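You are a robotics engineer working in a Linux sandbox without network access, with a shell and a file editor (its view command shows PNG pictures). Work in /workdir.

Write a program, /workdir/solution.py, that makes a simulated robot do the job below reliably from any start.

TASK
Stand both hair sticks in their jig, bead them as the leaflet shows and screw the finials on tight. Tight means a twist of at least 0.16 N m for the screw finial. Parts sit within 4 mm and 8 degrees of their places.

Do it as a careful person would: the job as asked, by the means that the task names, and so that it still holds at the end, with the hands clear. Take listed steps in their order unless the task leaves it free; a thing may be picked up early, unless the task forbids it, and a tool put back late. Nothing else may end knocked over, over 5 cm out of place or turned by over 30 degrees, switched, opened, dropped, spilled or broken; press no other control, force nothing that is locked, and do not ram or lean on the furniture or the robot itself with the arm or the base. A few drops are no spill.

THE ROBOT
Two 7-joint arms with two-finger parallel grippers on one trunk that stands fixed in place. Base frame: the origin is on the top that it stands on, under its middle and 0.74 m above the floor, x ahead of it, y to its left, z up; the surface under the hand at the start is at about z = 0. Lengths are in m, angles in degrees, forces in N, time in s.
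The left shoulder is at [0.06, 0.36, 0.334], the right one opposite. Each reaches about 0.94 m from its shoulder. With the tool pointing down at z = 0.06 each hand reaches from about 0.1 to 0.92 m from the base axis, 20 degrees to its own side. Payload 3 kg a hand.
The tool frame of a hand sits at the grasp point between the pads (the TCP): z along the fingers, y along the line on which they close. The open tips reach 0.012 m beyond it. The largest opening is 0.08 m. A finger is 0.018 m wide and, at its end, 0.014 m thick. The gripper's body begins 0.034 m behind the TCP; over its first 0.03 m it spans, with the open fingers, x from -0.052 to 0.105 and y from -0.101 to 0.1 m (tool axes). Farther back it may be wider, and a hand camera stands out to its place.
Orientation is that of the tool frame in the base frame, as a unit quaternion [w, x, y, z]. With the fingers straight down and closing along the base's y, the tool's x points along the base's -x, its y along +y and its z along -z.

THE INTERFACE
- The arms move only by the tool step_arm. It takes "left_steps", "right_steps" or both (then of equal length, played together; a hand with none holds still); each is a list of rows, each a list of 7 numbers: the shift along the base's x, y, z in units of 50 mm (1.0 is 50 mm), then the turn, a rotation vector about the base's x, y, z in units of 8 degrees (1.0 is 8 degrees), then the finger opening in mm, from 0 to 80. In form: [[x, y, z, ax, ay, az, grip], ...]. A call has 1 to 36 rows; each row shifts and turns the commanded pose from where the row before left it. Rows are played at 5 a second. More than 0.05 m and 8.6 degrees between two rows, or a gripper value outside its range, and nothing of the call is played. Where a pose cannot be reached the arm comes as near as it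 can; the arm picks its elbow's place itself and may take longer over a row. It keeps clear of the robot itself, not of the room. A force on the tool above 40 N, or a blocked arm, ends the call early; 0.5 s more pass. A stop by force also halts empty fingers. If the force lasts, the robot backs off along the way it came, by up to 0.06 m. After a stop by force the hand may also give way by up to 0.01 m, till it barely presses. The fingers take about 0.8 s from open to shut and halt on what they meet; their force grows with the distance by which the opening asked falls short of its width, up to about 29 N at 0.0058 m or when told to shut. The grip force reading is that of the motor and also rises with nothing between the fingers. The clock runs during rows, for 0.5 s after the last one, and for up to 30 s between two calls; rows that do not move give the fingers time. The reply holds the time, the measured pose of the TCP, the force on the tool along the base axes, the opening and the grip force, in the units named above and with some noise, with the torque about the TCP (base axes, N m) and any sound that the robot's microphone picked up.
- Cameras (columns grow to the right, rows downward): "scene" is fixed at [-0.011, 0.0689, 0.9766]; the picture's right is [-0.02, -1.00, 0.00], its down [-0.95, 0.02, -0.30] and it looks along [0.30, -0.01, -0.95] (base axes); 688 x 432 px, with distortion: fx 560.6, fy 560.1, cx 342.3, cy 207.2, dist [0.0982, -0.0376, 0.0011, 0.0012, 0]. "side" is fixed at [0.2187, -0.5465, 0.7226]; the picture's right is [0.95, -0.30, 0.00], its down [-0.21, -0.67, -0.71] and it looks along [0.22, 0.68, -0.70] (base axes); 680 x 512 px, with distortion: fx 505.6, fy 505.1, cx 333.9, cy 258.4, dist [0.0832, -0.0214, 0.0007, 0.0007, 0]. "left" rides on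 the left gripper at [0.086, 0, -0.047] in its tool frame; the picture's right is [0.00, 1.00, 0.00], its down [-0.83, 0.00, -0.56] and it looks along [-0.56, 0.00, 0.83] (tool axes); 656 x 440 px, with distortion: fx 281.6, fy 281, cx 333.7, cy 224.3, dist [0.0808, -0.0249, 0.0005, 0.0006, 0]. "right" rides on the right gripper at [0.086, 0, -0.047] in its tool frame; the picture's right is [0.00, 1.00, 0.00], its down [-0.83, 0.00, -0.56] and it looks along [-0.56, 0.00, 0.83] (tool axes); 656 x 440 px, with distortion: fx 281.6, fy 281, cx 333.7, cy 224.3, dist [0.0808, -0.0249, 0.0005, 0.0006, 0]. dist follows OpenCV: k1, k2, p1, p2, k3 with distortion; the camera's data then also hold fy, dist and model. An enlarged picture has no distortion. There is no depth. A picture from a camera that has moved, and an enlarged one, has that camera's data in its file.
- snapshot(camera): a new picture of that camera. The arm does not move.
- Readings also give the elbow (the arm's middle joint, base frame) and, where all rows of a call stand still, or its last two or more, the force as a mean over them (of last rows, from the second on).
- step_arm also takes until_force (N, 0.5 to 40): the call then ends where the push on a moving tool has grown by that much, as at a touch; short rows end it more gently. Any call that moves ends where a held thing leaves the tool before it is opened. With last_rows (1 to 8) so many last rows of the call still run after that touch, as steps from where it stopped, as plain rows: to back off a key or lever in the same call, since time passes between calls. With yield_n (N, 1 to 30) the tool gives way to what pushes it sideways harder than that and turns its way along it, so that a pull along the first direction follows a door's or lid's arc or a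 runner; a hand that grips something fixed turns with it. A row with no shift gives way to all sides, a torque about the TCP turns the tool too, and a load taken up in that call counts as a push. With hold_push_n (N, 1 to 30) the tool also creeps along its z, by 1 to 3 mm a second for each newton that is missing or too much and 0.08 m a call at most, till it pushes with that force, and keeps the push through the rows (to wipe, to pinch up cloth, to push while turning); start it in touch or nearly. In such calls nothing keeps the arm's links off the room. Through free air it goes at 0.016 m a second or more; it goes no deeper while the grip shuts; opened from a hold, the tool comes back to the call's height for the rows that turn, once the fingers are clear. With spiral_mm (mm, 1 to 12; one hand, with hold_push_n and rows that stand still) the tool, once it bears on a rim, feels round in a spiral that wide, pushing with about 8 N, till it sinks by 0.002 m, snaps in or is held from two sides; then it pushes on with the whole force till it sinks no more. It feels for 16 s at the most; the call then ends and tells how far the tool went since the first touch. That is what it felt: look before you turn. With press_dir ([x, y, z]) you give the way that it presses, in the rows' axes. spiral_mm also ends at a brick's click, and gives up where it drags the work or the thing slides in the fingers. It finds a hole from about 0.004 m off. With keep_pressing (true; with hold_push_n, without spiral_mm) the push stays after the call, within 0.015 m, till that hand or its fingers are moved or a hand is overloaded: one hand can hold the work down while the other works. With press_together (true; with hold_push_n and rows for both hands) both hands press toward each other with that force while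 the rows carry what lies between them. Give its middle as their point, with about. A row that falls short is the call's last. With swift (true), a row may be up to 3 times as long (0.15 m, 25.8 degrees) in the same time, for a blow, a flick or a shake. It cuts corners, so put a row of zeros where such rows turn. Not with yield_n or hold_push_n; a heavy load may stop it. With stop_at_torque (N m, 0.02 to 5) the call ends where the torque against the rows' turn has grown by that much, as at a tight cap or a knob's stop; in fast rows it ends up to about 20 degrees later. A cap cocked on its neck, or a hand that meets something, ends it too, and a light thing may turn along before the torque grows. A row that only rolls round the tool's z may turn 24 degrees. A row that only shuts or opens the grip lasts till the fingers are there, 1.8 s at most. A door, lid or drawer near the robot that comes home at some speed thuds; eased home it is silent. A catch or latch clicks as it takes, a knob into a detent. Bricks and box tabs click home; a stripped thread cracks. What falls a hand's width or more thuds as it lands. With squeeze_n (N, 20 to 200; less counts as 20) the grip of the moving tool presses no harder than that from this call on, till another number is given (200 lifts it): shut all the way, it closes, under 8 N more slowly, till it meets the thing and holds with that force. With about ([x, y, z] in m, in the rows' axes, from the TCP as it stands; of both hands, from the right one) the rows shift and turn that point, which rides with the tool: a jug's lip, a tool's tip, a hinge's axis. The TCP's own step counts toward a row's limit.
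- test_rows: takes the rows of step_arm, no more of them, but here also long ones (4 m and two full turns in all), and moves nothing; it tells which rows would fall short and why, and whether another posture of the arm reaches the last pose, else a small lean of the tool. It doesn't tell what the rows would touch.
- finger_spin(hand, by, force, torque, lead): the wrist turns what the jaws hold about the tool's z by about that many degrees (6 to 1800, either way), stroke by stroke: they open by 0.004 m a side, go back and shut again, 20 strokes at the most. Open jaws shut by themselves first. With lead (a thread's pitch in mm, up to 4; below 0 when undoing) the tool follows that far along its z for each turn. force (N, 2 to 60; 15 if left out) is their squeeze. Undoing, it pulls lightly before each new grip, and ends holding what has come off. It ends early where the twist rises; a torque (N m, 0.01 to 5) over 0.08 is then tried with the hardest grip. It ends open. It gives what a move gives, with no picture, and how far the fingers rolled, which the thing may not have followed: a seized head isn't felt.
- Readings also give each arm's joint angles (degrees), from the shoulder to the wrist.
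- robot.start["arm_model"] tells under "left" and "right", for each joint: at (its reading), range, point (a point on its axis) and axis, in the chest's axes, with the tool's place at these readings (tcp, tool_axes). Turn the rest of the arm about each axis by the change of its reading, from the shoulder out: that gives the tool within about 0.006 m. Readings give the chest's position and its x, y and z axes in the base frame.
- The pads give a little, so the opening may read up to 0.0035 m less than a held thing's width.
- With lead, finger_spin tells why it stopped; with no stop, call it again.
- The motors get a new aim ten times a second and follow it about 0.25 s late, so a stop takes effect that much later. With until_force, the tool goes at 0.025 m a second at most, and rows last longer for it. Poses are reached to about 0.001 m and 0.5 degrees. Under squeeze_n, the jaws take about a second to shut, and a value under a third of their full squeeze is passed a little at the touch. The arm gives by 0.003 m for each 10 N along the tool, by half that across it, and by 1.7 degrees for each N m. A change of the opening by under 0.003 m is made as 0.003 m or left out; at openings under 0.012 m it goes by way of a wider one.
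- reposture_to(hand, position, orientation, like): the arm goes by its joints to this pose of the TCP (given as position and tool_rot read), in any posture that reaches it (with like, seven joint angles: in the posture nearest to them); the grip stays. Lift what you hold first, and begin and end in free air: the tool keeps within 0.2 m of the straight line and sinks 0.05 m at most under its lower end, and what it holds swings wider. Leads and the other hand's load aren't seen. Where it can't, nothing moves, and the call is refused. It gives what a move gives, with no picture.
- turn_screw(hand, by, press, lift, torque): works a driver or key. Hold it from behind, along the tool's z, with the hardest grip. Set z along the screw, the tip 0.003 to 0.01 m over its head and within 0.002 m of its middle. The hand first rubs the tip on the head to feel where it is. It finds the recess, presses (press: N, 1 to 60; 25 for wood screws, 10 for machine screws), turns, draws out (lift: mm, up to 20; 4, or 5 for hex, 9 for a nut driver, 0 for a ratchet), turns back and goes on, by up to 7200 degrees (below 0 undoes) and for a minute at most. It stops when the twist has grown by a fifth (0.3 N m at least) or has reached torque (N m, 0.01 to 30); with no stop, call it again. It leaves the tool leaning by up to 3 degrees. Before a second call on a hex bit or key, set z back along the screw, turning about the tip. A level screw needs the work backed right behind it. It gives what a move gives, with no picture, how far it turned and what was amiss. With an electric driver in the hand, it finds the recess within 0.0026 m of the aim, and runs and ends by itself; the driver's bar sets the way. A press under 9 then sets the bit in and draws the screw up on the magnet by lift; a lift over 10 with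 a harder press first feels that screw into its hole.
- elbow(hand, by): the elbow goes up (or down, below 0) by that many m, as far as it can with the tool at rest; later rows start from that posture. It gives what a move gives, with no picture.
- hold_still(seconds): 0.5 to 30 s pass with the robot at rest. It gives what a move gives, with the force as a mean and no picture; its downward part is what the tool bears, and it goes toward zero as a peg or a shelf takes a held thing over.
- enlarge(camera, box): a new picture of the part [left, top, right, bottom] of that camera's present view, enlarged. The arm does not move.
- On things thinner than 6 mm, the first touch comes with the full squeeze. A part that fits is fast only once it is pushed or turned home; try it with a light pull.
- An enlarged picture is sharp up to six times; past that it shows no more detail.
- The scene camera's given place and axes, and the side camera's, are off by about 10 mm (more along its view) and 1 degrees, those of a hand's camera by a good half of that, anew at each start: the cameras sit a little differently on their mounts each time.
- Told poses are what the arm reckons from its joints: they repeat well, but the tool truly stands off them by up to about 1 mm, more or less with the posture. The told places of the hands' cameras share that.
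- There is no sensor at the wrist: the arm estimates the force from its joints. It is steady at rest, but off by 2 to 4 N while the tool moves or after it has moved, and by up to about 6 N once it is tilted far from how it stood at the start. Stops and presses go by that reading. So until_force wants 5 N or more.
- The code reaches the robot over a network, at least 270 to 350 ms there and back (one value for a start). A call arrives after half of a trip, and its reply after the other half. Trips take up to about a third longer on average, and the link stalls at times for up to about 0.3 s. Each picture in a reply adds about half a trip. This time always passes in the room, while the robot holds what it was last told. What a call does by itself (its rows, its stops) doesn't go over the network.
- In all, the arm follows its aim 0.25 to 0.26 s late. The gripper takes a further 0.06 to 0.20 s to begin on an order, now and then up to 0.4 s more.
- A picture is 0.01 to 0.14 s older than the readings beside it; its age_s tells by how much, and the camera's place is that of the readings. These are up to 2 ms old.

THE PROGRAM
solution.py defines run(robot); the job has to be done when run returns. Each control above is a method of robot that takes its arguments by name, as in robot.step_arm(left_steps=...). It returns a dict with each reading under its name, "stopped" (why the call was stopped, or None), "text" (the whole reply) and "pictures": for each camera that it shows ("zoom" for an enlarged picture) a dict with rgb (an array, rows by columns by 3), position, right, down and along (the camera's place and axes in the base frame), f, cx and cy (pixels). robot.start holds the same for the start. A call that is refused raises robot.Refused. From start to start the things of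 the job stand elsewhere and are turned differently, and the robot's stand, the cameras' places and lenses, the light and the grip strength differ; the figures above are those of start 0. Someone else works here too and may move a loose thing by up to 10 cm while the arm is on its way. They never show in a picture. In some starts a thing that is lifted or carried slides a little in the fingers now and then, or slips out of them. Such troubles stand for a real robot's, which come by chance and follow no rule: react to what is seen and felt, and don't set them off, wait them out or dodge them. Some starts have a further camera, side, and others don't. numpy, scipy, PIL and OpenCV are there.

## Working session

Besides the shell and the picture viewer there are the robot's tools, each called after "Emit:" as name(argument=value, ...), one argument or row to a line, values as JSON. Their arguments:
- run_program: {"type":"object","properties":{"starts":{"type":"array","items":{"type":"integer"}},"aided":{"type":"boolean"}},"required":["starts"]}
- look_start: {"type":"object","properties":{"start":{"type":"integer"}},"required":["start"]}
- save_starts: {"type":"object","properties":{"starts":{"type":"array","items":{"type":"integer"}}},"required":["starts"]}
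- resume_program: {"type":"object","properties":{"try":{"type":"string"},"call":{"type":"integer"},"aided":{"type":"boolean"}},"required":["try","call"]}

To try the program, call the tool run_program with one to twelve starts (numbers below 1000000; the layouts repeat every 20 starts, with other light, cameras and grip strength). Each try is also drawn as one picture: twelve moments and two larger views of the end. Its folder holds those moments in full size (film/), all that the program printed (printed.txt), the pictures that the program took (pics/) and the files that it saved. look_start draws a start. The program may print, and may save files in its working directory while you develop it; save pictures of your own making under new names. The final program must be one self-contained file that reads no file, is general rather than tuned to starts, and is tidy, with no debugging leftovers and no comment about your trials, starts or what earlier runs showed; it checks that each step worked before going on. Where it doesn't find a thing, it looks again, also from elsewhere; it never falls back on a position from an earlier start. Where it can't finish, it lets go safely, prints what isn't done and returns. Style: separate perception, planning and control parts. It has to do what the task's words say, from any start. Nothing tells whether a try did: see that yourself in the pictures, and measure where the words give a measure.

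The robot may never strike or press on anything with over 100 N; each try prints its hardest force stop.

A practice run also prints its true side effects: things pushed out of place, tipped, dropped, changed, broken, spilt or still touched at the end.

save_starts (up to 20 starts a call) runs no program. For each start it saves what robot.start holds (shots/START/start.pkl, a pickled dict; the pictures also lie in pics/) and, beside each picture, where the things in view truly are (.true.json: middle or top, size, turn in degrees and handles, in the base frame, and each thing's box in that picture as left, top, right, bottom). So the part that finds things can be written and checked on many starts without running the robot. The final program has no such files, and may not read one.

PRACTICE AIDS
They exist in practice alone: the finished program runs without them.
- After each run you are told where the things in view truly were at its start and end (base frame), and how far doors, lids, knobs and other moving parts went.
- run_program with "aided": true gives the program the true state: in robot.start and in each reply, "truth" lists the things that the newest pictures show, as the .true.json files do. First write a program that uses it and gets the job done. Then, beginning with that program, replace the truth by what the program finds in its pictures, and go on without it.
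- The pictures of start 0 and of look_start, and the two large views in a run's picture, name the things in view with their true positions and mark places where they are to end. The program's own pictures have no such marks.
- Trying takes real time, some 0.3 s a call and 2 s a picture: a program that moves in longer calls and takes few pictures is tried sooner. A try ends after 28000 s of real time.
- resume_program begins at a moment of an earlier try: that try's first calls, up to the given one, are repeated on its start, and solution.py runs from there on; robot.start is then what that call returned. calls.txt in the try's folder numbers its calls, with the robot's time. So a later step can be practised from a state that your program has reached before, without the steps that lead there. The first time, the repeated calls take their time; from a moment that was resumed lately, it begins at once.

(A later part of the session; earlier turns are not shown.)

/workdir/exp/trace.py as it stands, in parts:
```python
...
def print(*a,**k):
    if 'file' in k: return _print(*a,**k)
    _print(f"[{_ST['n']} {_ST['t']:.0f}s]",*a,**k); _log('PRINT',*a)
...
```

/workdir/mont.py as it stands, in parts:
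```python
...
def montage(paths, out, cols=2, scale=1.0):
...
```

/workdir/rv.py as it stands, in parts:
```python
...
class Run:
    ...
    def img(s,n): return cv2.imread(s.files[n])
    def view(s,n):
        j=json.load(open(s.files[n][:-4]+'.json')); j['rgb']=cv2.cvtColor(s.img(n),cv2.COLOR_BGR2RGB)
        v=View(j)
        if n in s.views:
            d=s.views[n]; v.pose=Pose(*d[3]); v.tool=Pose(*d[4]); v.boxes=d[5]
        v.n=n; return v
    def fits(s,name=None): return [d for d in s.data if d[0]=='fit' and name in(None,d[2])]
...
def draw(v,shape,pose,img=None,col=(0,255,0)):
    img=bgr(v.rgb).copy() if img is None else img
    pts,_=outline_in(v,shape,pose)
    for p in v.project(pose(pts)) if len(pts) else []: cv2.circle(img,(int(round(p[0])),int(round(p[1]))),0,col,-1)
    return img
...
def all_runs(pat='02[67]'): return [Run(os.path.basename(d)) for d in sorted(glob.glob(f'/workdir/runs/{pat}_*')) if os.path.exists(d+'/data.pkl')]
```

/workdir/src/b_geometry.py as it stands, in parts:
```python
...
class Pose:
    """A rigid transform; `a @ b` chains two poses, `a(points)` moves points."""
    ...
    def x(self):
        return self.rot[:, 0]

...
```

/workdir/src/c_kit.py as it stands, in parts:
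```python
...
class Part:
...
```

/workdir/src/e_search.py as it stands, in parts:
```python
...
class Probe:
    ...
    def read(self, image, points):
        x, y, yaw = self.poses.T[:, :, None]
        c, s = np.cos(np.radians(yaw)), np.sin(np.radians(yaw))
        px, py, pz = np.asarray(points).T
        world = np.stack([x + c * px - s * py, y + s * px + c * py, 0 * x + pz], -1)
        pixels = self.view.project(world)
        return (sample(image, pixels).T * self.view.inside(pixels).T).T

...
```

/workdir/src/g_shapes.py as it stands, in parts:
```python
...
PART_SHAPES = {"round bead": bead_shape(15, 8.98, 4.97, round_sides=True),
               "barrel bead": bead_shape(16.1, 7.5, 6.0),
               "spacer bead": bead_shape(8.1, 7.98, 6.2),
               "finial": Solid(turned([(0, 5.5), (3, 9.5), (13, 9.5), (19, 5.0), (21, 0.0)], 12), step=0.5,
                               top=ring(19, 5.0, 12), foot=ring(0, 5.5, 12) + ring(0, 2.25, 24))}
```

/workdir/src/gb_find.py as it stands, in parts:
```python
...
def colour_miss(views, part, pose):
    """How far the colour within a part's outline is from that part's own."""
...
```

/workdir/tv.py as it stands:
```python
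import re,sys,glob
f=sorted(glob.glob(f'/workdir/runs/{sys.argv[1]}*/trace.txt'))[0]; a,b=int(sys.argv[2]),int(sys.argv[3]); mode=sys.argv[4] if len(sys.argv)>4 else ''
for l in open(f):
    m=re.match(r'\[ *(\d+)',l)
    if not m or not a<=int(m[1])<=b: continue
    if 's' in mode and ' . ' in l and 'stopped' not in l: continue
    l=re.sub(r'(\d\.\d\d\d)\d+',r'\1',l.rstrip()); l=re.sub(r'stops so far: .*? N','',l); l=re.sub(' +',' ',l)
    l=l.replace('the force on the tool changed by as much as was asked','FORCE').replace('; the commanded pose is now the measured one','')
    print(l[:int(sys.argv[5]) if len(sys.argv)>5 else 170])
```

Emit:
run_program(
  starts=[122,125,133,134,136,137,138,139,135,126,132,127],
)

```text
start 122: the program ran to its end; ended at 963 s after 499 calls; force stops 0; side effects: none; picture: runs/029_start122/film.png
truly, at the start (base frame, m): hair stick middle [0.333, 0.215, 0.025], turned 23.0 degrees; spacer bead middle [0.389, -0.231, 0.024], turned -95.0 degrees; round bead middle [0.289, -0.273, 0.028], turned -95.0 degrees; barrel bead middle [0.345, -0.177, 0.028], turned -95.0 degrees; round bead middle [0.437, -0.235, 0.028], turned -95.0 degrees; spacer bead middle [0.337, -0.277, 0.024], turned -95.0 degrees; hair stick middle [0.379, 0.234, 0.025], turned 23.0 degrees; round bead middle [0.297, -0.173, 0.028], turned -95.0 degrees; barrel bead middle [0.385, -0.281, 0.028], turned -95.0 degrees; barrel bead middle [0.341, -0.227, 0.028], turned -95.0 degrees; round bead middle [0.441, -0.185, 0.028], turned -95.0 degrees; screw finial middle [0.293, -0.223, 0.03], turned 85.0 degrees; screw finial middle [0.432, -0.285, 0.03], turned 85.0 degrees; leaflet middle [0.617, -0.049, 0.133], turned -89.0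 degrees; bead board middle [0.365, -0.229, 0.013], turned -95.0 degrees; stick rest middle [0.35, 0.24, 0.011], turned -67.0 degrees
truly, at the end (base frame, m): hair stick middle [0.285, 0.02, 0.102], turned -91.0 degrees; spacer bead middle [0.285, 0.02, 0.183], turned -68.0 degrees; round bead middle [0.286, 0.02, 0.14], turned -98.0 degrees; barrel bead middle [0.286, 0.02, 0.156], turned -97.0 degrees; round bead middle [0.285, -0.06, 0.132], turned -103.0 degrees; spacer bead middle [0.285, 0.02, 0.129], turned -96.0 degrees; hair stick middle [0.285, -0.06, 0.102], turned -95.0 degrees; round bead middle [0.286, 0.02, 0.171], turned -67.0 degrees; barrel bead middle [0.285, -0.06, 0.148], turned -105.0 degrees; barrel bead middle [0.285, -0.06, 0.164], turned -103.0 degrees; round bead middle [0.285, -0.06, 0.179], turned -103.0 degrees; screw finial middle [0.285, 0.02, 0.197], turned 24.0 degrees; screw finial middle [0.285, -0.06, 0.197], turned -134.0 degrees
[321 530s] lifted right True
[396 724s] The right finial took a twist of 0.24 N m.
[415 754s] lifted left False
[496 955s] The left finial took a twist of 0.20 N m.
[499 963s] Both hair sticks are done.
real 1611s cpu 76s

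start 125: the program ran to its end; ended at 1168 s after 587 calls; force stops 0; side effects: none; picture: runs/029_start125/film.png
truly, at the start (base frame, m): hair stick middle [0.103, 0.145, 0.025], turned 3.0 degrees; spacer bead middle [0.296, -0.168, 0.024], turned -80.0 degrees; round bead middle [0.21, -0.235, 0.028], turned -80.0 degrees; barrel bead middle [0.239, -0.128, 0.028], turned -80.0 degrees; round bead middle [0.343, -0.159, 0.028], turned -80.0 degrees; spacer bead middle [0.258, -0.226, 0.024], turned -80.0 degrees; hair stick middle [0.153, 0.148, 0.025], turned 3.0 degrees; round bead middle [0.192, -0.136, 0.028], turned -80.0 degrees; barrel bead middle [0.305, -0.217, 0.028], turned -80.0 degrees; barrel bead middle [0.248, -0.177, 0.028], turned -80.0 degrees; round bead middle [0.334, -0.11, 0.028], turned -80.0 degrees; screw finial middle [0.201, -0.185, 0.03], turned 100.0 degrees; screw finial middle [0.352, -0.208, 0.03], turned 100.0 degrees; leaflet middle [0.471, 0.162, 0.133], turned -83.0 degrees; pearl board middle [0.347, -0.5, 0.012], turned -90.0 degrees
truly, at the end (base frame, m): hair stick middle [0.235, 0.07, 0.102], turned -92.0 degrees; round bead middle [0.234, 0.07, 0.14], turned -55.0 degrees; barrel bead middle [0.236, -0.011, 0.164], turned -77.0 degrees; round bead middle [0.234, 0.07, 0.171], turned -82.0 degrees; spacer bead middle [0.235, 0.07, 0.183], turned -48.0 degrees; hair stick middle [0.235, -0.01, 0.102], turned -90.0 degrees; round bead middle [0.235, -0.01, 0.132], turned -41.0 degrees; barrel bead middle [0.236, -0.011, 0.148], turned -74.0 degrees; barrel bead middle [0.234, 0.07, 0.156], turned 10.0 degrees; round bead middle [0.235, -0.011, 0.179], turned -105.0 degrees; screw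 finial middle [0.235, -0.011, 0.197], turned 129.0 degrees; screw finial middle [0.235, 0.07, 0.197], turned 26.0 degrees
[389 675s] lifted right True
[481 915s] The right finial took a twist of 0.20 N m.
[500 947s] lifted left False
[584 1158s] The left finial took a twist of 0.19 N m.
[587 1168s] Both hair sticks are done.
real 1895s cpu 101s

start 133: the program ran to its end; ended at 977 s after 514 calls; force stops 0; side effects: none; picture: runs/029_start133/film.png
truly, at the start (base frame, m): hair stick middle [0.22, 0.291, 0.025], turned -2.0 degrees; spacer bead middle [0.215, -0.116, 0.024], turned -69.0 degrees; round bead middle [0.143, -0.196, 0.028], turned -69.0 degrees; barrel bead middle [0.152, -0.086, 0.028], turned -69.0 degrees; round bead middle [0.26, -0.099, 0.028], turned -69.0 degrees; spacer bead middle [0.187, -0.179, 0.024], turned -69.0 degrees; hair stick middle [0.27, 0.29, 0.025], turned -2.0 degrees; round bead middle [0.107, -0.103, 0.028], turned -69.0 degrees; barrel bead middle [0.232, -0.162, 0.028], turned -69.0 degrees; barrel bead middle [0.17, -0.133, 0.028], turned -69.0 degrees; round bead middle [0.242, -0.052, 0.028], turned -69.0 degrees; screw finial middle [0.125, -0.15, 0.03], turned 111.0 degrees; screw finial middle [0.277, -0.145, 0.03], turned 111.0 degrees; leaflet middle [0.563, 0.181, 0.133], turned -81.0 degrees; stick rest middle [0.245, 0.307, 0.011], turned -92.0 degrees
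truly, at the end (base frame, m): hair stick middle [0.285, 0.04, 0.102], turned -90.0 degrees; spacer bead middle [0.285, 0.12, 0.183], turned -79.0 degrees; round bead middle [0.285, 0.12, 0.14], turned -170.0 degrees; barrel bead middle [0.284, 0.041, 0.164], turned -40.0 degrees; round bead middle [0.284, 0.041, 0.132], turned -137.0 degrees; spacer bead middle [0.285, 0.121, 0.129], turned -45.0 degrees; hair stick middle [0.285, 0.12, 0.102], turned -94.0 degrees; round bead middle [0.285, 0.12, 0.171], turned -106.0 degrees; barrel bead middle [0.284, 0.041, 0.148], turned -40.0 degrees; barrel bead middle [0.285, 0.12, 0.156], turned -16.0 degrees; round bead middle [0.284, 0.041, 0.179], turned -72.0 degrees; screw finial middle [0.284, 0.041, 0.197], turned 134.0 degrees; screw finial middle [0.285, 0.12, 0.197], turned 70.0 degrees
[168 286s] Trouble at 'thread a gold spacer bead on the left stick': the gold spacer bead does not sit on the stick
[345 571s] lifted right True
[412 744s] The right finial took a twist of 0.31 N m.
[431 774s] lifted left False
[511 967s] The left finial took a twist of 0.25 N m.
[514 977s] Both hair sticks are done.
real 1663s cpu 81s

start 134: the program ran to its end; ended at 1087 s after 585 calls; force stops 0; side effects: none; picture: runs/029_start134/film.png
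truly, at the start (base frame, m): hair stick middle [0.237, 0.242, 0.025], turned 18.0 degrees; spacer bead middle [0.304, -0.233, 0.024], turned -119.0 degrees; round bead middle [0.196, -0.231, 0.028], turned -119.0 degrees; barrel bead middle [0.286, -0.166, 0.028], turned -119.0 degrees; round bead middle [0.346, -0.256, 0.028], turned -119.0 degrees; spacer bead middle [0.238, -0.254, 0.024], turned -119.0 degrees; hair stick middle [0.285, 0.258, 0.025], turned 18.0 degrees; round bead middle [0.244, -0.143, 0.028], turned -119.0 degrees; barrel bead middle [0.28, -0.277, 0.028], turned -119.0 degrees; barrel bead middle [0.262, -0.21, 0.028], turned -119.0 degrees; round bead middle [0.37, -0.212, 0.028], turned -119.0 degrees; screw finial middle [0.22, -0.187, 0.03], turned 61.0 degrees; screw finial middle [0.322, -0.3, 0.03], turned 61.0 degrees; leaflet middle [0.545, -0.064, 0.133], turned -97.0 degrees; bead board middle [0.283, -0.221, 0.013], turned -119.0 degrees; snap pearl middle [0.347, -0.45, 0.027], turned 90.0 degrees
truly, at the end (base frame, m): hair stick middle [0.235, 0.07, 0.102], turned -91.0 degrees; spacer bead middle [0.234, 0.07, 0.129], turned -131.0 degrees; round bead middle [0.235, 0.07, 0.14], turned -100.0 degrees; barrel bead middle [0.235, 0.07, 0.156], turned -128.0 degrees; round bead middle [0.235, -0.01, 0.132], turned -122.0 degrees; spacer bead middle [0.234, 0.07, 0.183], turned -54.0 degrees; hair stick middle [0.235, -0.01, 0.102], turned -89.0 degrees; round bead middle [0.234, 0.07, 0.171], turned -98.0 degrees; barrel bead middle [0.235, -0.01, 0.148], turned -94.0 degrees; barrel bead middle [0.236, -0.01, 0.164], turned -116.0 degrees; round bead middle [0.236, -0.01, 0.179], turned -120.0 degrees; screw finial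 middle [0.235, 0.07, 0.197], turned 10.0 degrees; screw finial middle [0.235, -0.01, 0.197], turned 92.0 degrees
[360 558s] lifted right True
[471 827s] The right finial took a twist of 0.17 N m.
[490 857s] lifted left False
[582 1076s] The left finial took a twist of 0.20 N m.
[585 1087s] Both hair sticks are done.
real 1863s cpu 83s

start 136: the program ran to its end; ended at 968 s after 497 calls; force stops 0; side effects: none; picture: runs/029_start136/film.png
truly, at the start (base frame, m): hair stick middle [0.267, 0.213, 0.025], turned 18.0 degrees; spacer bead middle [0.358, -0.182, 0.024], turned -76.0 degrees; round bead middle [0.277, -0.253, 0.028], turned -76.0 degrees; barrel bead middle [0.3, -0.145, 0.028], turned -76.0 degrees; round bead middle [0.405, -0.171, 0.028], turned -76.0 degrees; spacer bead middle [0.323, -0.242, 0.024], turned -76.0 degrees; hair stick middle [0.315, 0.229, 0.025], turned 18.0 degrees; round bead middle [0.253, -0.156, 0.028], turned -76.0 degrees; barrel bead middle [0.37, -0.231, 0.028], turned -76.0 degrees; barrel bead middle [0.311, -0.194, 0.028], turned -76.0 degrees; round bead middle [0.393, -0.123, 0.028], turned -76.0 degrees; screw finial middle [0.265, -0.205, 0.03], turned 104.0 degrees; screw finial middle [0.417, -0.22, 0.03], turned 104.0 degrees; leaflet middle [0.558, 0.072, 0.133], turned -90.0 degrees; bead board middle [0.335, -0.188, 0.013], turned -76.0 degrees; stick rest middle [0.286, 0.237, 0.011], turned -72.0 degrees
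truly, at the end (base frame, m): hair stick middle [0.235, 0.07, 0.102], turned -94.0 degrees; spacer bead middle [0.236, 0.07, 0.129], turned -80.0 degrees; round bead middle [0.235, 0.07, 0.14], turned -89.0 degrees; barrel bead middle [0.235, -0.01, 0.164], turned -89.0 degrees; round bead middle [0.235, -0.01, 0.132], turned -84.0 degrees; spacer bead middle [0.235, 0.07, 0.183], turned -85.0 degrees; hair stick middle [0.235, -0.01, 0.102], turned -94.0 degrees; round bead middle [0.235, 0.07, 0.171], turned -51.0 degrees; barrel bead middle [0.235, -0.01, 0.148], turned -114.0 degrees; barrel bead middle [0.235, 0.07, 0.156], turned -84.0 degrees; round bead middle [0.235, -0.01, 0.179], turned -117.0 degrees; screw finial middle [0.235, 0.07, 0.197], turned -18.0 degrees; screw finial middle [0.235, -0.01, 0.197], turned 93.0 degrees
[325 538s] lifted right True
[396 726s] The right finial took a twist of 0.25 N m.
[415 758s] lifted left False
[494 958s] The left finial took a twist of 0.22 N m.
[497 967s] Both hair sticks are done.
real 1577s cpu 65s

start 137: the program ran to its end; ended at 957 s after 524 calls; force stops 0; side effects: none; picture: runs/029_start137/film.png
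truly, at the start (base frame, m): hair stick middle [0.194, 0.242, 0.025], turned -30.0 degrees; spacer bead middle [0.335, -0.166, 0.024], turned -93.0 degrees; round bead middle [0.237, -0.212, 0.028], turned -93.0 degrees; barrel bead middle [0.29, -0.114, 0.028], turned -93.0 degrees; round bead middle [0.383, -0.169, 0.028], turned -93.0 degrees; spacer bead middle [0.285, -0.214, 0.024], turned -93.0 degrees; hair stick middle [0.237, 0.216, 0.025], turned -30.0 degrees; round bead middle [0.242, -0.112, 0.028], turned -93.0 degrees; barrel bead middle [0.333, -0.216, 0.028], turned -93.0 degrees; barrel bead middle [0.287, -0.164, 0.028], turned -93.0 degrees; round bead middle [0.386, -0.119, 0.028], turned -93.0 degrees; screw finial middle [0.24, -0.162, 0.03], turned 87.0 degrees; screw finial middle [0.381, -0.219, 0.03], turned 87.0 degrees; leaflet middle [0.557, -0.021, 0.133], turned -83.0 degrees; stick rest middle [0.224, 0.244, 0.011], turned -120.0 degrees; snap pearl middle [0.397, -0.4, 0.027], turned 90.0 degrees
truly, at the end (base frame, m): hair stick middle [0.285, 0.04, 0.102], turned -93.0 degrees; spacer bead middle [0.285, 0.12, 0.129], turned -65.0 degrees; round bead middle [0.285, 0.12, 0.14], turned -65.0 degrees; barrel bead middle [0.285, 0.04, 0.164], turned -129.0 degrees; round bead middle [0.285, 0.12, 0.171], turned -65.0 degrees; spacer bead middle [0.285, 0.12, 0.183], turned -63.0 degrees; hair stick middle [0.285, 0.12, 0.102], turned -91.0 degrees; round bead middle [0.284, 0.04, 0.132], turned -68.0 degrees; barrel bead middle [0.284, 0.04, 0.148], turned -96.0 degrees; barrel bead middle [0.285, 0.12, 0.156], turned -93.0 degrees; round bead middle [0.285, 0.04, 0.179], turned -130.0 degrees; screw finial middle [0.285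, 0.04, 0.197], turned 56.0 degrees; screw finial middle [0.285, 0.12, 0.197], turned 62.0 degrees
[332 516s] lifted right True
[396 677s] The right finial took a twist of 0.23 N m.
[415 707s] lifted left False
[521 948s] The left finial took a twist of 0.20 N m.
[524 957s] Both hair sticks are done.
real 1610s cpu 68s

start 138: the program ran to its end; ended at 991 s after 510 calls; force stops 0; side effects: none; picture: runs/029_start138/film.png
truly, at the start (base frame, m): hair stick middle [0.263, 0.217, 0.025], turned -29.0 degrees; spacer bead middle [0.331, -0.217, 0.024], turned -83.0 degrees; round bead middle [0.241, -0.278, 0.028], turned -83.0 degrees; barrel bead middle [0.277, -0.173, 0.028], turned -83.0 degrees; round bead middle [0.378, -0.212, 0.028], turned -83.0 degrees; spacer bead middle [0.289, -0.272, 0.024], turned -83.0 degrees; hair stick middle [0.307, 0.192, 0.025], turned -29.0 degrees; round bead middle [0.23, -0.179, 0.028], turned -83.0 degrees; barrel bead middle [0.336, -0.267, 0.028], turned -83.0 degrees; barrel bead middle [0.283, -0.223, 0.028], turned -83.0 degrees; round bead middle [0.373, -0.162, 0.028], turned -83.0 degrees; screw finial middle [0.235, -0.228, 0.03], turned 97.0 degrees; screw finial middle [0.384, -0.261, 0.03], turned 97.0 degrees; leaflet middle [0.547, -0.07, 0.133], turned -93.0 degrees; bead board middle [0.307, -0.22, 0.013], turned -83.0 degrees; snap pearl middle [0.397, -0.5, 0.027], turned 90.0 degrees
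truly, at the end (base frame, m): hair stick middle [0.285, -0.06, 0.102], turned -90.0 degrees; spacer bead middle [0.285, 0.019, 0.183], turned -58.0 degrees; round bead middle [0.285, 0.02, 0.14], turned -61.0 degrees; barrel bead middle [0.285, 0.02, 0.156], turned -57.0 degrees; round bead middle [0.285, -0.06, 0.132], turned -83.0 degrees; spacer bead middle [0.285, 0.02, 0.129], turned -85.0 degrees; hair stick middle [0.285, 0.02, 0.102], turned -93.0 degrees; round bead middle [0.285, 0.02, 0.171], turned -28.0 degrees; barrel bead middle [0.285, -0.06, 0.148], turned -90.0 degrees; barrel bead middle [0.285, -0.06, 0.164], turned -57.0 degrees; round bead middle [0.285, -0.06, 0.179], turned -85.0 degrees; screw finial middle [0.285, 0.019, 0.197], turned 41.0 degrees; screw finial middle [0.285, -0.06, 0.197], turned 75.0 degrees
[326 544s] lifted right True
[402 739s] The right finial took a twist of 0.20 N m.
[421 770s] lifted left False
[507 983s] The left finial took a twist of 0.19 N m.
[510 991s] Both hair sticks are done.
real 1676s cpu 76s

start 139: the program ran to its end; ended at 1006 s after 501 calls; force stops 0; side effects: none; picture: runs/029_start139/film.png
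truly, at the start (base frame, m): hair stick middle [0.335, 0.218, 0.025], turned 32.0 degrees; spacer bead middle [0.264, -0.179, 0.024], turned -108.0 degrees; round bead middle [0.157, -0.197, 0.028], turned -108.0 degrees; barrel bead middle [0.234, -0.116, 0.028], turned -108.0 degrees; round bead middle [0.31, -0.194, 0.028], turned -108.0 degrees; spacer bead middle [0.203, -0.212, 0.024], turned -108.0 degrees; hair stick middle [0.378, 0.244, 0.025], turned 32.0 degrees; round bead middle [0.188, -0.102, 0.028], turned -108.0 degrees; barrel bead middle [0.249, -0.226, 0.028], turned -108.0 degrees; barrel bead middle [0.219, -0.164, 0.028], turned -108.0 degrees; round bead middle [0.325, -0.146, 0.028], turned -108.0 degrees; screw finial middle [0.173, -0.149, 0.03], turned 72.0 degrees; screw finial middle [0.294, -0.241, 0.03], turned 72.0 degrees; leaflet middle [0.552, 0.048, 0.133], turned -89.0 degrees; snap pearl middle [0.347, -0.45, 0.027], turned 90.0 degrees; stick rest middle [0.347, 0.246, 0.011], turned -58.0 degrees
truly, at the end (base frame, m): hair stick middle [0.235, -0.01, 0.102], turned -93.0 degrees; spacer bead middle [0.235, 0.07, 0.183], turned -81.0 degrees; round bead middle [0.234, 0.07, 0.14], turned -172.0 degrees; barrel bead middle [0.235, 0.07, 0.156], turned -28.0 degrees; round bead middle [0.235, -0.01, 0.132], turned -104.0 degrees; spacer bead middle [0.235, 0.069, 0.129], turned -84.0 degrees; hair stick middle [0.235, 0.07, 0.102], turned -93.0 degrees; round bead middle [0.235, 0.07, 0.171], turned 45.0 degrees; barrel bead middle [0.235, -0.01, 0.148], turned -82.0 degrees; barrel bead middle [0.235, -0.01, 0.164], turned -112.0 degrees; round bead middle [0.235, -0.01, 0.179], turned -117.0 degrees; screw finial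 middle [0.235, 0.07, 0.197], turned 112.0 degrees; screw finial middle [0.235, -0.01, 0.197], turned 23.0 degrees
[325 566s] lifted right True
[388 735s] The right finial took a twist of 0.21 N m.
[406 767s] lifted left False
[498 995s] The left finial took a twist of 0.22 N m.
[501 1006s] Both hair sticks are done.
real 1654s cpu 83s

start 135: the program ran to its end; ended at 972 s after 510 calls; force stops 0; side effects: none; picture: runs/029_start135/film.png
truly, at the start (base frame, m): hair stick middle [0.337, 0.079, 0.025], turned 23.0 degrees; spacer bead middle [0.363, -0.226, 0.024], turned -103.0 degrees; round bead middle [0.258, -0.253, 0.028], turned -103.0 degrees; barrel bead middle [0.328, -0.167, 0.028], turned -103.0 degrees; round bead middle [0.41, -0.238, 0.028], turned -103.0 degrees; spacer bead middle [0.305, -0.264, 0.024], turned -103.0 degrees; hair stick middle [0.383, 0.099, 0.025], turned 23.0 degrees; round bead middle [0.282, -0.156, 0.028], turned -103.0 degrees; barrel bead middle [0.352, -0.275, 0.028], turned -103.0 degrees; barrel bead middle [0.317, -0.215, 0.028], turned -103.0 degrees; round bead middle [0.422, -0.189, 0.028], turned -103.0 degrees; screw finial middle [0.27, -0.204, 0.03], turned 77.0 degrees; screw finial middle [0.399, -0.286, 0.03], turned 77.0 degrees; leaflet middle [0.573, 0.007, 0.133], turned -92.0 degrees; stick rest middle [0.353, 0.105, 0.011], turned -67.0 degrees; bead board middle [0.34, -0.221, 0.013], turned -103.0 degrees
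truly, at the end (base frame, m): hair stick middle [0.235, -0.06, 0.102], turned -93.0 degrees; spacer bead middle [0.235, 0.021, 0.129], turned -102.0 degrees; round bead middle [0.235, 0.02, 0.14], turned -126.0 degrees; barrel bead middle [0.235, -0.06, 0.164], turned -106.0 degrees; round bead middle [0.235, 0.02, 0.171], turned -131.0 degrees; spacer bead middle [0.235, 0.02, 0.183], turned -103.0 degrees; hair stick middle [0.235, 0.02, 0.102], turned -91.0 degrees; round bead middle [0.235, -0.06, 0.132], turned -105.0 degrees; barrel bead middle [0.235, -0.06, 0.148], turned -107.0 degrees; barrel bead middle [0.235, 0.02, 0.156], turned -165.0 degrees; round bead middle [0.235, -0.06, 0.179], turned -140.0 degrees; screw finial middle [0.235, -0.06, 0.197], turned 93.0 degrees; screw finial middle [0.235, 0.02, 0.197], turned -14.0 degrees
[319 512s] lifted right True
[394 705s] The right finial took a twist of 0.21 N m.
[413 736s] lifted left False
[507 964s] The left finial took a twist of 0.21 N m.
[510 972s] Both hair sticks are done.
real 1655s cpu 71s

start 126: the program ran to its end; ended at 1309 s after 645 calls; force stops 0; side effects: none; picture: runs/029_start126/film.png
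truly, at the start (base frame, m): hair stick middle [0.186, 0.739, 0.025], turned 15.0 degrees; spacer bead middle [0.314, 0.246, 0.024], turned -75.0 degrees; round bead middle [0.234, 0.173, 0.028], turned -75.0 degrees; barrel bead middle [0.255, 0.282, 0.028], turned -75.0 degrees; round bead middle [0.36, 0.259, 0.028], turned -75.0 degrees; spacer bead middle [0.28, 0.186, 0.024], turned -75.0 degrees; hair stick middle [0.235, 0.751, 0.025], turned 15.0 degrees; round bead middle [0.208, 0.27, 0.028], turned -75.0 degrees; barrel bead middle [0.327, 0.198, 0.028], turned -75.0 degrees; barrel bead middle [0.268, 0.234, 0.028], turned -75.0 degrees; round bead middle [0.347, 0.307, 0.028], turned -75.0 degrees; screw finial middle [0.221, 0.221, 0.03], turned 105.0 degrees; screw finial middle [0.373, 0.21, 0.03], turned 105.0 degrees; leaflet middle [0.572, 0.434, 0.133], turned -103.0 degrees; leaflet middle [0.584, -0.275, 0.133], turned -90.0 degrees; pearl board middle [0.397, -0.05, 0.012], turned -90.0 degrees
truly, at the end (base frame, m): hair stick middle [0.285, 0.519, 0.102], turned -92.0 degrees; spacer bead middle [0.286, 0.52, 0.129], turned -21.0 degrees; round bead middle [0.286, 0.519, 0.14], turned -29.0 degrees; barrel bead middle [0.284, 0.44, 0.164], turned 159.0 degrees; round bead middle [0.286, 0.519, 0.171], turned -80.0 degrees; spacer bead middle [0.286, 0.519, 0.183], turned -21.0 degrees; hair stick middle [0.284, 0.44, 0.102], turned -93.0 degrees; round bead middle [0.284, 0.44, 0.132], turned -114.0 degrees; barrel bead middle [0.284, 0.44, 0.148], turned 131.0 degrees; barrel bead middle [0.286, 0.519, 0.156], turned -52.0 degrees; round bead middle [0.283, 0.44, 0.179], turned 132.0 degrees; screw finial middle [0.284, 0.439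, 0.197], turned 138.0 degrees; screw finial middle [0.285, 0.52, 0.197], turned 103.0 degrees
[346 643s] lifted right True
[489 946s] The right finial took a twist of 0.22 N m.
[510 1015s] lifted left False
[642 1301s] The left finial took a twist of 0.19 N m.
[645 1309s] Both hair sticks are done.
real 2135s cpu 188s

start 132: the program ran to its end; ended at 1607 s after 792 calls; force stops 0; side effects: none; picture: runs/029_start132/film.png
truly, at the start (base frame, m): hair stick middle [0.133, 0.677, 0.025], turned 21.0 degrees; spacer bead middle [0.303, 0.275, 0.024], turned -101.0 degrees; round bead middle [0.2, 0.244, 0.028], turned -101.0 degrees; barrel bead middle [0.265, 0.333, 0.028], turned -101.0 degrees; round bead middle [0.351, 0.266, 0.028], turned -101.0 degrees; spacer bead middle [0.247, 0.235, 0.024], turned -101.0 degrees; hair stick middle [0.18, 0.695, 0.025], turned 21.0 degrees; round bead middle [0.218, 0.342, 0.028], turned -101.0 degrees; barrel bead middle [0.294, 0.226, 0.028], turned -101.0 degrees; barrel bead middle [0.256, 0.284, 0.028], turned -101.0 degrees; round bead middle [0.36, 0.315, 0.028], turned -101.0 degrees; screw finial middle [0.209, 0.293, 0.03], turned 79.0 degrees; screw finial middle [0.341, 0.217, 0.03], turned 79.0 degrees; leaflet middle [0.614, 0.497, 0.133], turned -94.0 degrees; snap pearl middle [0.397, 0.0, 0.027], turned 90.0 degrees; pearl board middle [0.397, -0.05, 0.012], turned -90.0 degrees
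truly, at the end (base frame, m): hair stick middle [0.285, 0.521, 0.102], turned -90.0 degrees; spacer bead middle [0.285, 0.521, 0.129], turned -40.0 degrees; round bead middle [0.285, 0.521, 0.14], turned 5.0 degrees; barrel bead middle [0.284, 0.44, 0.164], turned -134.0 degrees; round bead middle [0.285, 0.521, 0.171], turned -72.0 degrees; spacer bead middle [0.285, 0.521, 0.183], turned -49.0 degrees; hair stick middle [0.285, 0.44, 0.102], turned -90.0 degrees; round bead middle [0.285, 0.44, 0.132], turned 167.0 degrees; barrel bead middle [0.284, 0.44, 0.148], turned -134.0 degrees; barrel bead middle [0.285, 0.521, 0.156], turned -71.0 degrees; round bead middle [0.284, 0.44, 0.179], turned -134.0 degrees; screw finial middle [0.285, 0.521, 0.197], turned 103.0 degrees; screw finial middle [0.284, 0.44, 0.197], turned 85.0 degrees
[295 539s] Trouble at 'thread a white barrel bead on the left stick': the left arm finds no way there
[419 796s] lifted right True
[588 1143s] The right finial took a twist of 0.23 N m.
[634 1301s] lifted left False
[776 1600s] The left finial took a twist of 0.20 N m.
[778 1607s] Both hair sticks are done.
real 2678s cpu 284s

start 127: the program ran to its end; ended at 1077 s after 552 calls; force stops 0; side effects: none; picture: runs/029_start127/film.png
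truly, at the start (base frame, m): hair stick middle [0.264, 0.199, 0.025], turned 31.0 degrees; spacer bead middle [0.36, -0.209, 0.024], turned -58.0 degrees; round bead middle [0.305, -0.302, 0.028], turned -58.0 degrees; barrel bead middle [0.293, -0.192, 0.028], turned -58.0 degrees; round bead middle [0.401, -0.184, 0.028], turned -58.0 degrees; spacer bead middle [0.346, -0.277, 0.024], turned -58.0 degrees; hair stick middle [0.306, 0.225, 0.025], turned 31.0 degrees; round bead middle [0.252, -0.217, 0.028], turned -58.0 degrees; barrel bead middle [0.387, -0.252, 0.028], turned -58.0 degrees; barrel bead middle [0.319, -0.234, 0.028], turned -58.0 degrees; round bead middle [0.375, -0.141, 0.028], turned -58.0 degrees; screw finial middle [0.279, -0.26, 0.03], turned 122.0 degrees; screw finial middle [0.427, -0.226, 0.03], turned 122.0 degrees; leaflet middle [0.627, 0.039, 0.133], turned -89.0 degrees; bead board middle [0.34, -0.222, 0.013], turned -58.0 degrees; snap pearl middle [0.397, -0.5, 0.027], turned 90.0 degrees
truly, at the end (base frame, m): hair stick middle [0.285, 0.021, 0.102], turned -93.0 degrees; spacer bead middle [0.286, 0.022, 0.183], turned -82.0 degrees; round bead middle [0.286, 0.022, 0.14], turned -71.0 degrees; barrel bead middle [0.286, 0.022, 0.156], turned -48.0 degrees; round bead middle [0.286, -0.058, 0.132], turned -44.0 degrees; spacer bead middle [0.285, 0.022, 0.129], turned -64.0 degrees; hair stick middle [0.286, -0.059, 0.102], turned -91.0 degrees; round bead middle [0.286, 0.022, 0.171], turned -72.0 degrees; barrel bead middle [0.286, -0.057, 0.148], turned -53.0 degrees; barrel bead middle [0.286, -0.057, 0.164], turned -37.0 degrees; round bead middle [0.286, -0.057, 0.179], turned -66.0 degrees; screw finial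 middle [0.285, 0.023, 0.197], turned -5.0 degrees; screw finial middle [0.286, -0.056, 0.197], turned 146.0 degrees
[322 541s] lifted right True
[409 746s] The right finial took a twist of 0.20 N m.
[428 777s] lifted left False
[549 1068s] The left finial took a twist of 0.20 N m.
[552 1077s] Both hair sticks are done.
real 1830s cpu 67s
```

```bash
cd /workdir; grep -E "find_jig|find_slot|find_standing|settle" runs/029_start127/trace.txt | cut -c1-150; python3 tv.py 029_start127 385 410 s 170 | grep -v let_go;  python3 tv.py 029_start127 510 552 s 170 | grep -v let_go; grep -E "find_rod_tip" runs/029_start127/trace.txt | cut -c1-110
```

```text
[ 11   13.5] settle_mount  None 0.0s
[ 20   23.1] settle_mount  None 0.0s
[ 31   36.0] find_jig [29, 31] sup 0.95 p (285.6 -18.7 65.6) z [-0. -0.  1.] yaw 89.9 0.3s
[ 65  106.2] find_slot [61, 64, 62, 65] sup 0.90 p (284.3 -58.7 64.5) z [-0. -0.  1.] yaw 90.0 0.1s
[ 74  123.7] find_standing_stick [72, 74] sup 0.92 p (284.7 -58.6 9.5) z [-0.018  0.002  1.   ] yaw 82.9 0.1s
[ 99  174.9] find_slot [95, 98, 96, 99] sup 0.87 p (284.1 20.6 63.9) z [ 0. -0.  1.] yaw 90.0 0.1s
[108  192.5] find_standing_stick [106, 108] sup 0.95 p (284.5 21.2 9.5) z [-0.002 -0.001  1.   ] yaw 92.4 0.1s
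[389 713.7] find_seated_part gold finial [387, 389] sup 0.82 p (281.7 -62.7 187.4) z [ 0. -0. 1.] yaw -5.6 1.1s
[399 729.9] find_seated_part gold finial [397, 399] sup 0.70 p (284.9 -63.0 187.5) z [ 0. -0. 1.] yaw -5.5 0.9s
[409 745.8] find_seated_part gold finial [407, 409] sup 0.87 p (285.7 -56.7 187.5) z [0. 0. 1.] yaw -3.2 1.1s
[409 745.8] PRINT The right finial took a twist of 0.20 N m.
[409 745.8] ===== start a finial on the left stick
[409 745.8] to_take_part gold finial way left cost 1.39 n 2 p (278.1 -259.4 66.4) z [ 0. 0. -1.] j [ 70. 40. 1. 102. -1. 38. 71.]; (278.1 -259.4 20.4) yaw 1.9 1.2s
[549 1067.9] find_seated_part gold finial [547, 549] sup 0.82 p (285.3 22.7 187.3) z [-0. 0. 1.] yaw -5.1 1.0s
[549 1067.9] PRINT The left finial took a twist of 0.20 N m.
[552 1076.7] PRINT Both hair sticks are done.
[131  230.2] find_rod_tip [129, 131] sup 0.97 p (281.3 -59.8 194.5) z [0. 0. 1.] yaw 0.0 0.2s
[151  261.7] find_rod_tip [149, 151] sup 1.00 p (284.3 19.8 194.6) z [0. 0. 1.] yaw 0.0 0.2s
[171  293.0] find_rod_tip red round bead [169, 171] sup 0.91 p (280.7 -59.6 194.8) z [0. 0. 1.] yaw 0.0 0.2s
[191  325.5] find_rod_tip gold spacer bead [189, 191] sup 0.91 p (284.5 19.3 194.7) z [0. 0. 1.] yaw 0.0 0.2s
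[212  358.5] find_rod_tip yellow barrel bead [210, 212] sup 0.93 p (280.2 -59.2 195.1) z [0. 0. 1.] yaw 0.0 0.
[232  391.2] find_rod_tip teal round bead [230, 232] sup 0.92 p (284.3 19.5 195.2) z [0. 0. 1.] yaw 0.0 0.4s
[255  429.4] find_rod_tip white barrel bead [253, 255] sup 0.87 p (280.5 -58.6 195.5) z [0. 0. 1.] yaw 0.0 0.5
[277  467.1] find_rod_tip white barrel bead [275, 277] sup 0.99 p (284.6 19.4 194.5) z [0. 0. 1.] yaw 0.0 0.5s
[297  499.5] find_rod_tip red round bead [295, 297] sup 0.96 p (284.7 20.0 195.2) z [0. 0. 1.] yaw 0.0 0.7s
[317  533.4] find_rod_tip purple round bead [315, 317] sup 0.77 p (280.4 -59.0 194.7) z [0. 0. 1.] yaw 0.0 0.5
[423  769.9] find_rod_tip gold spacer bead [421, 423] sup 0.78 p (285.1 19.8 194.3) z [0. 0. 1.] yaw 0.0 0.5s
[432  781.3] find_rod_tip gold spacer bead [430, 432] sup 0.71 p (284.7 19.9 194.9) z [0. 0. 1.] yaw 0.0 0.5s
```

```bash
cd /workdir && grep -E "\] let_go|=====.*screw" runs/029_start134/trace.txt | awk '{printf "%s ", ($4=="let_go")?$5:(($3=="let_go")?$4:"\n")}'; echo; grep -m2 "drive/set_grip" runs/029_start134/trace.txt; python3 tv.py 029_start133 150 180 s 190
```

```text
 0.020 0.020 0.020 0.010 0.020 0.010 0.010 0.010 0.090 0.170 0.110 0.170 0.100 0.170 0.080 0.130 0.190 0.080 0.170 0.100 0.120 0.150 0.000 
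 0.020 0.020 0.010 -0.150 0.020 0.000 0.020 0.010 0.170 0.220 0.050 0.140 0.060 0.160 0.200 -0.010 
[374  588.9]  . l step drive/set_grip (235.0 -10.1 200.1) g18.1 F [-0.5, -0.8, 0.5] Mz 0.08 gf 25.0
[378  601.0]  . l step drive/set_grip (235.4 -10.8 200.4) g17.8 F [-0.5, -2.2, -0.1] Mz -0.03 gf 24.8
[152 261.8] find_part_again gold spacer bead [152] sup 0.97 p (188.1 -178.8 20.3) z [0. 0. 1.] yaw 0.0 0.0s
[155 268.5] to_thread left way left cost 2.48 n 4 p (262.1 106.9 230.0) z [ 0. 0. -1.] j [ 61. -32. -11. 166. -8. 46. -3.] 0.2s
[161 275.5] find_rod_tip [159, 161] sup 0.96 p (284.1 121.9 194.3) z [0. 0. 1.] yaw 0.0 0.2s
[162 275.5] find_held_part gold spacer bead [162] sup 0.96 p (-0.2 0.0 9.6) z [ 0. 0. -1.] yaw -180.0 0.2s
[168 286.0] find_seated_part gold spacer bead [168] sup 0.00 p (284.0 122.7 126.1) z [-0. 0. 1.] yaw 0.0 0.0s
[168 286.0] PRINT Trouble at 'thread a gold spacer bead on the left stick': the gold spacer bead does not sit on the stick
[170 290.2] to_look way right cost 0.20 n 2 p (297.4 53.7 260.0) z [ 0.05 0.09 -0.99] j [ 59. -9. 1. 142. 0. 41. 0.] 0.5s
[176 298.6] find_seated_part gold spacer bead [174, 176] sup 0.56 p (283.0 120.1 126.0) z [-0. -0. 1.] yaw -0.0 0.1s
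[176 298.6] ===== thread a yellow barrel bead on the right stick
[176 298.6] to_look way left cost 0.66 n 2 p (186.7 -63.6 182.0) z [ 0.05 0.09 -0.99] j [ 74. -2. 0. 145. -7. 41. -40.] 0.4s
```

```bash
cd /workdir && python3 - <<'E'
exec(open('/workdir/rv.py').read())
r=Run('029_start133'); ims=[]
for f in r.fits('find_seated_part'):
    if f[1] in (168,176):
        for n in f[3]:
            v=r.view(n); p=Pose(*f[6]); part=Part('gold','spacer bead')
            ims.append(draw(v,PART_SHAPES[part.kind],p)); print(n,colour_miss([v],part,p))
ims.append(r.img(162))
montage(ims,'tmp/m.png',2,1.0)
import collections
S=collections.defaultdict(list)
for r in all_runs('02[6789]'):
    for f in r.fits('find_seated_part'):
        S[f[4][0],len(f[3])].append((round(f[7],2),r.dir[-12:],f[1]))
for k,v in sorted(S.items()):
    s=sorted(x[0] for x in v); print(k,len(v),[x for x in s if x<0.75][:30])
E
```

```text
168 0.9694031118527646
174 0.14020572664653147
176 0.13031497865136346
('gold finial', 1) 78 []
('gold finial', 2) 210 [0.0, 0.0, 0.0, 0.0, 0.0, 0.0, 0.0, 0.0, 0.0, 0.0, 0.0, 0.0, 0.0, 0.0, 0.0, 0.0, 0.0, 0.0, 0.0, 0.0, 0.0, 0.0, 0.0, 0.0, 0.0, 0.0, 0.0, 0.0, 0.0, 0.0]
('gold spacer bead', 1) 89 [0.0]
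('gold spacer bead', 2) 8 [0.0, 0.0, 0.0, 0.0, 0.0, 0.0, 0.0, 0.56]
('purple round bead', 1) 45 [0.68, 0.7]
('red round bead', 1) 89 []
('red round bead', 2) 8 [0.0, 0.0, 0.0, 0.0, 0.0, 0.0, 0.0, 0.0]
('teal round bead', 1) 45 []
('teal round bead', 2) 4 [0.0, 0.0, 0.0, 0.0]
('white barrel bead', 1) 90 [0.65, 0.68, 0.7, 0.71, 0.73]
('white barrel bead', 2) 4 [0.0, 0.11, 0.12, 0.12]
('yellow barrel bead', 1) 45 [0.7, 0.73]
```

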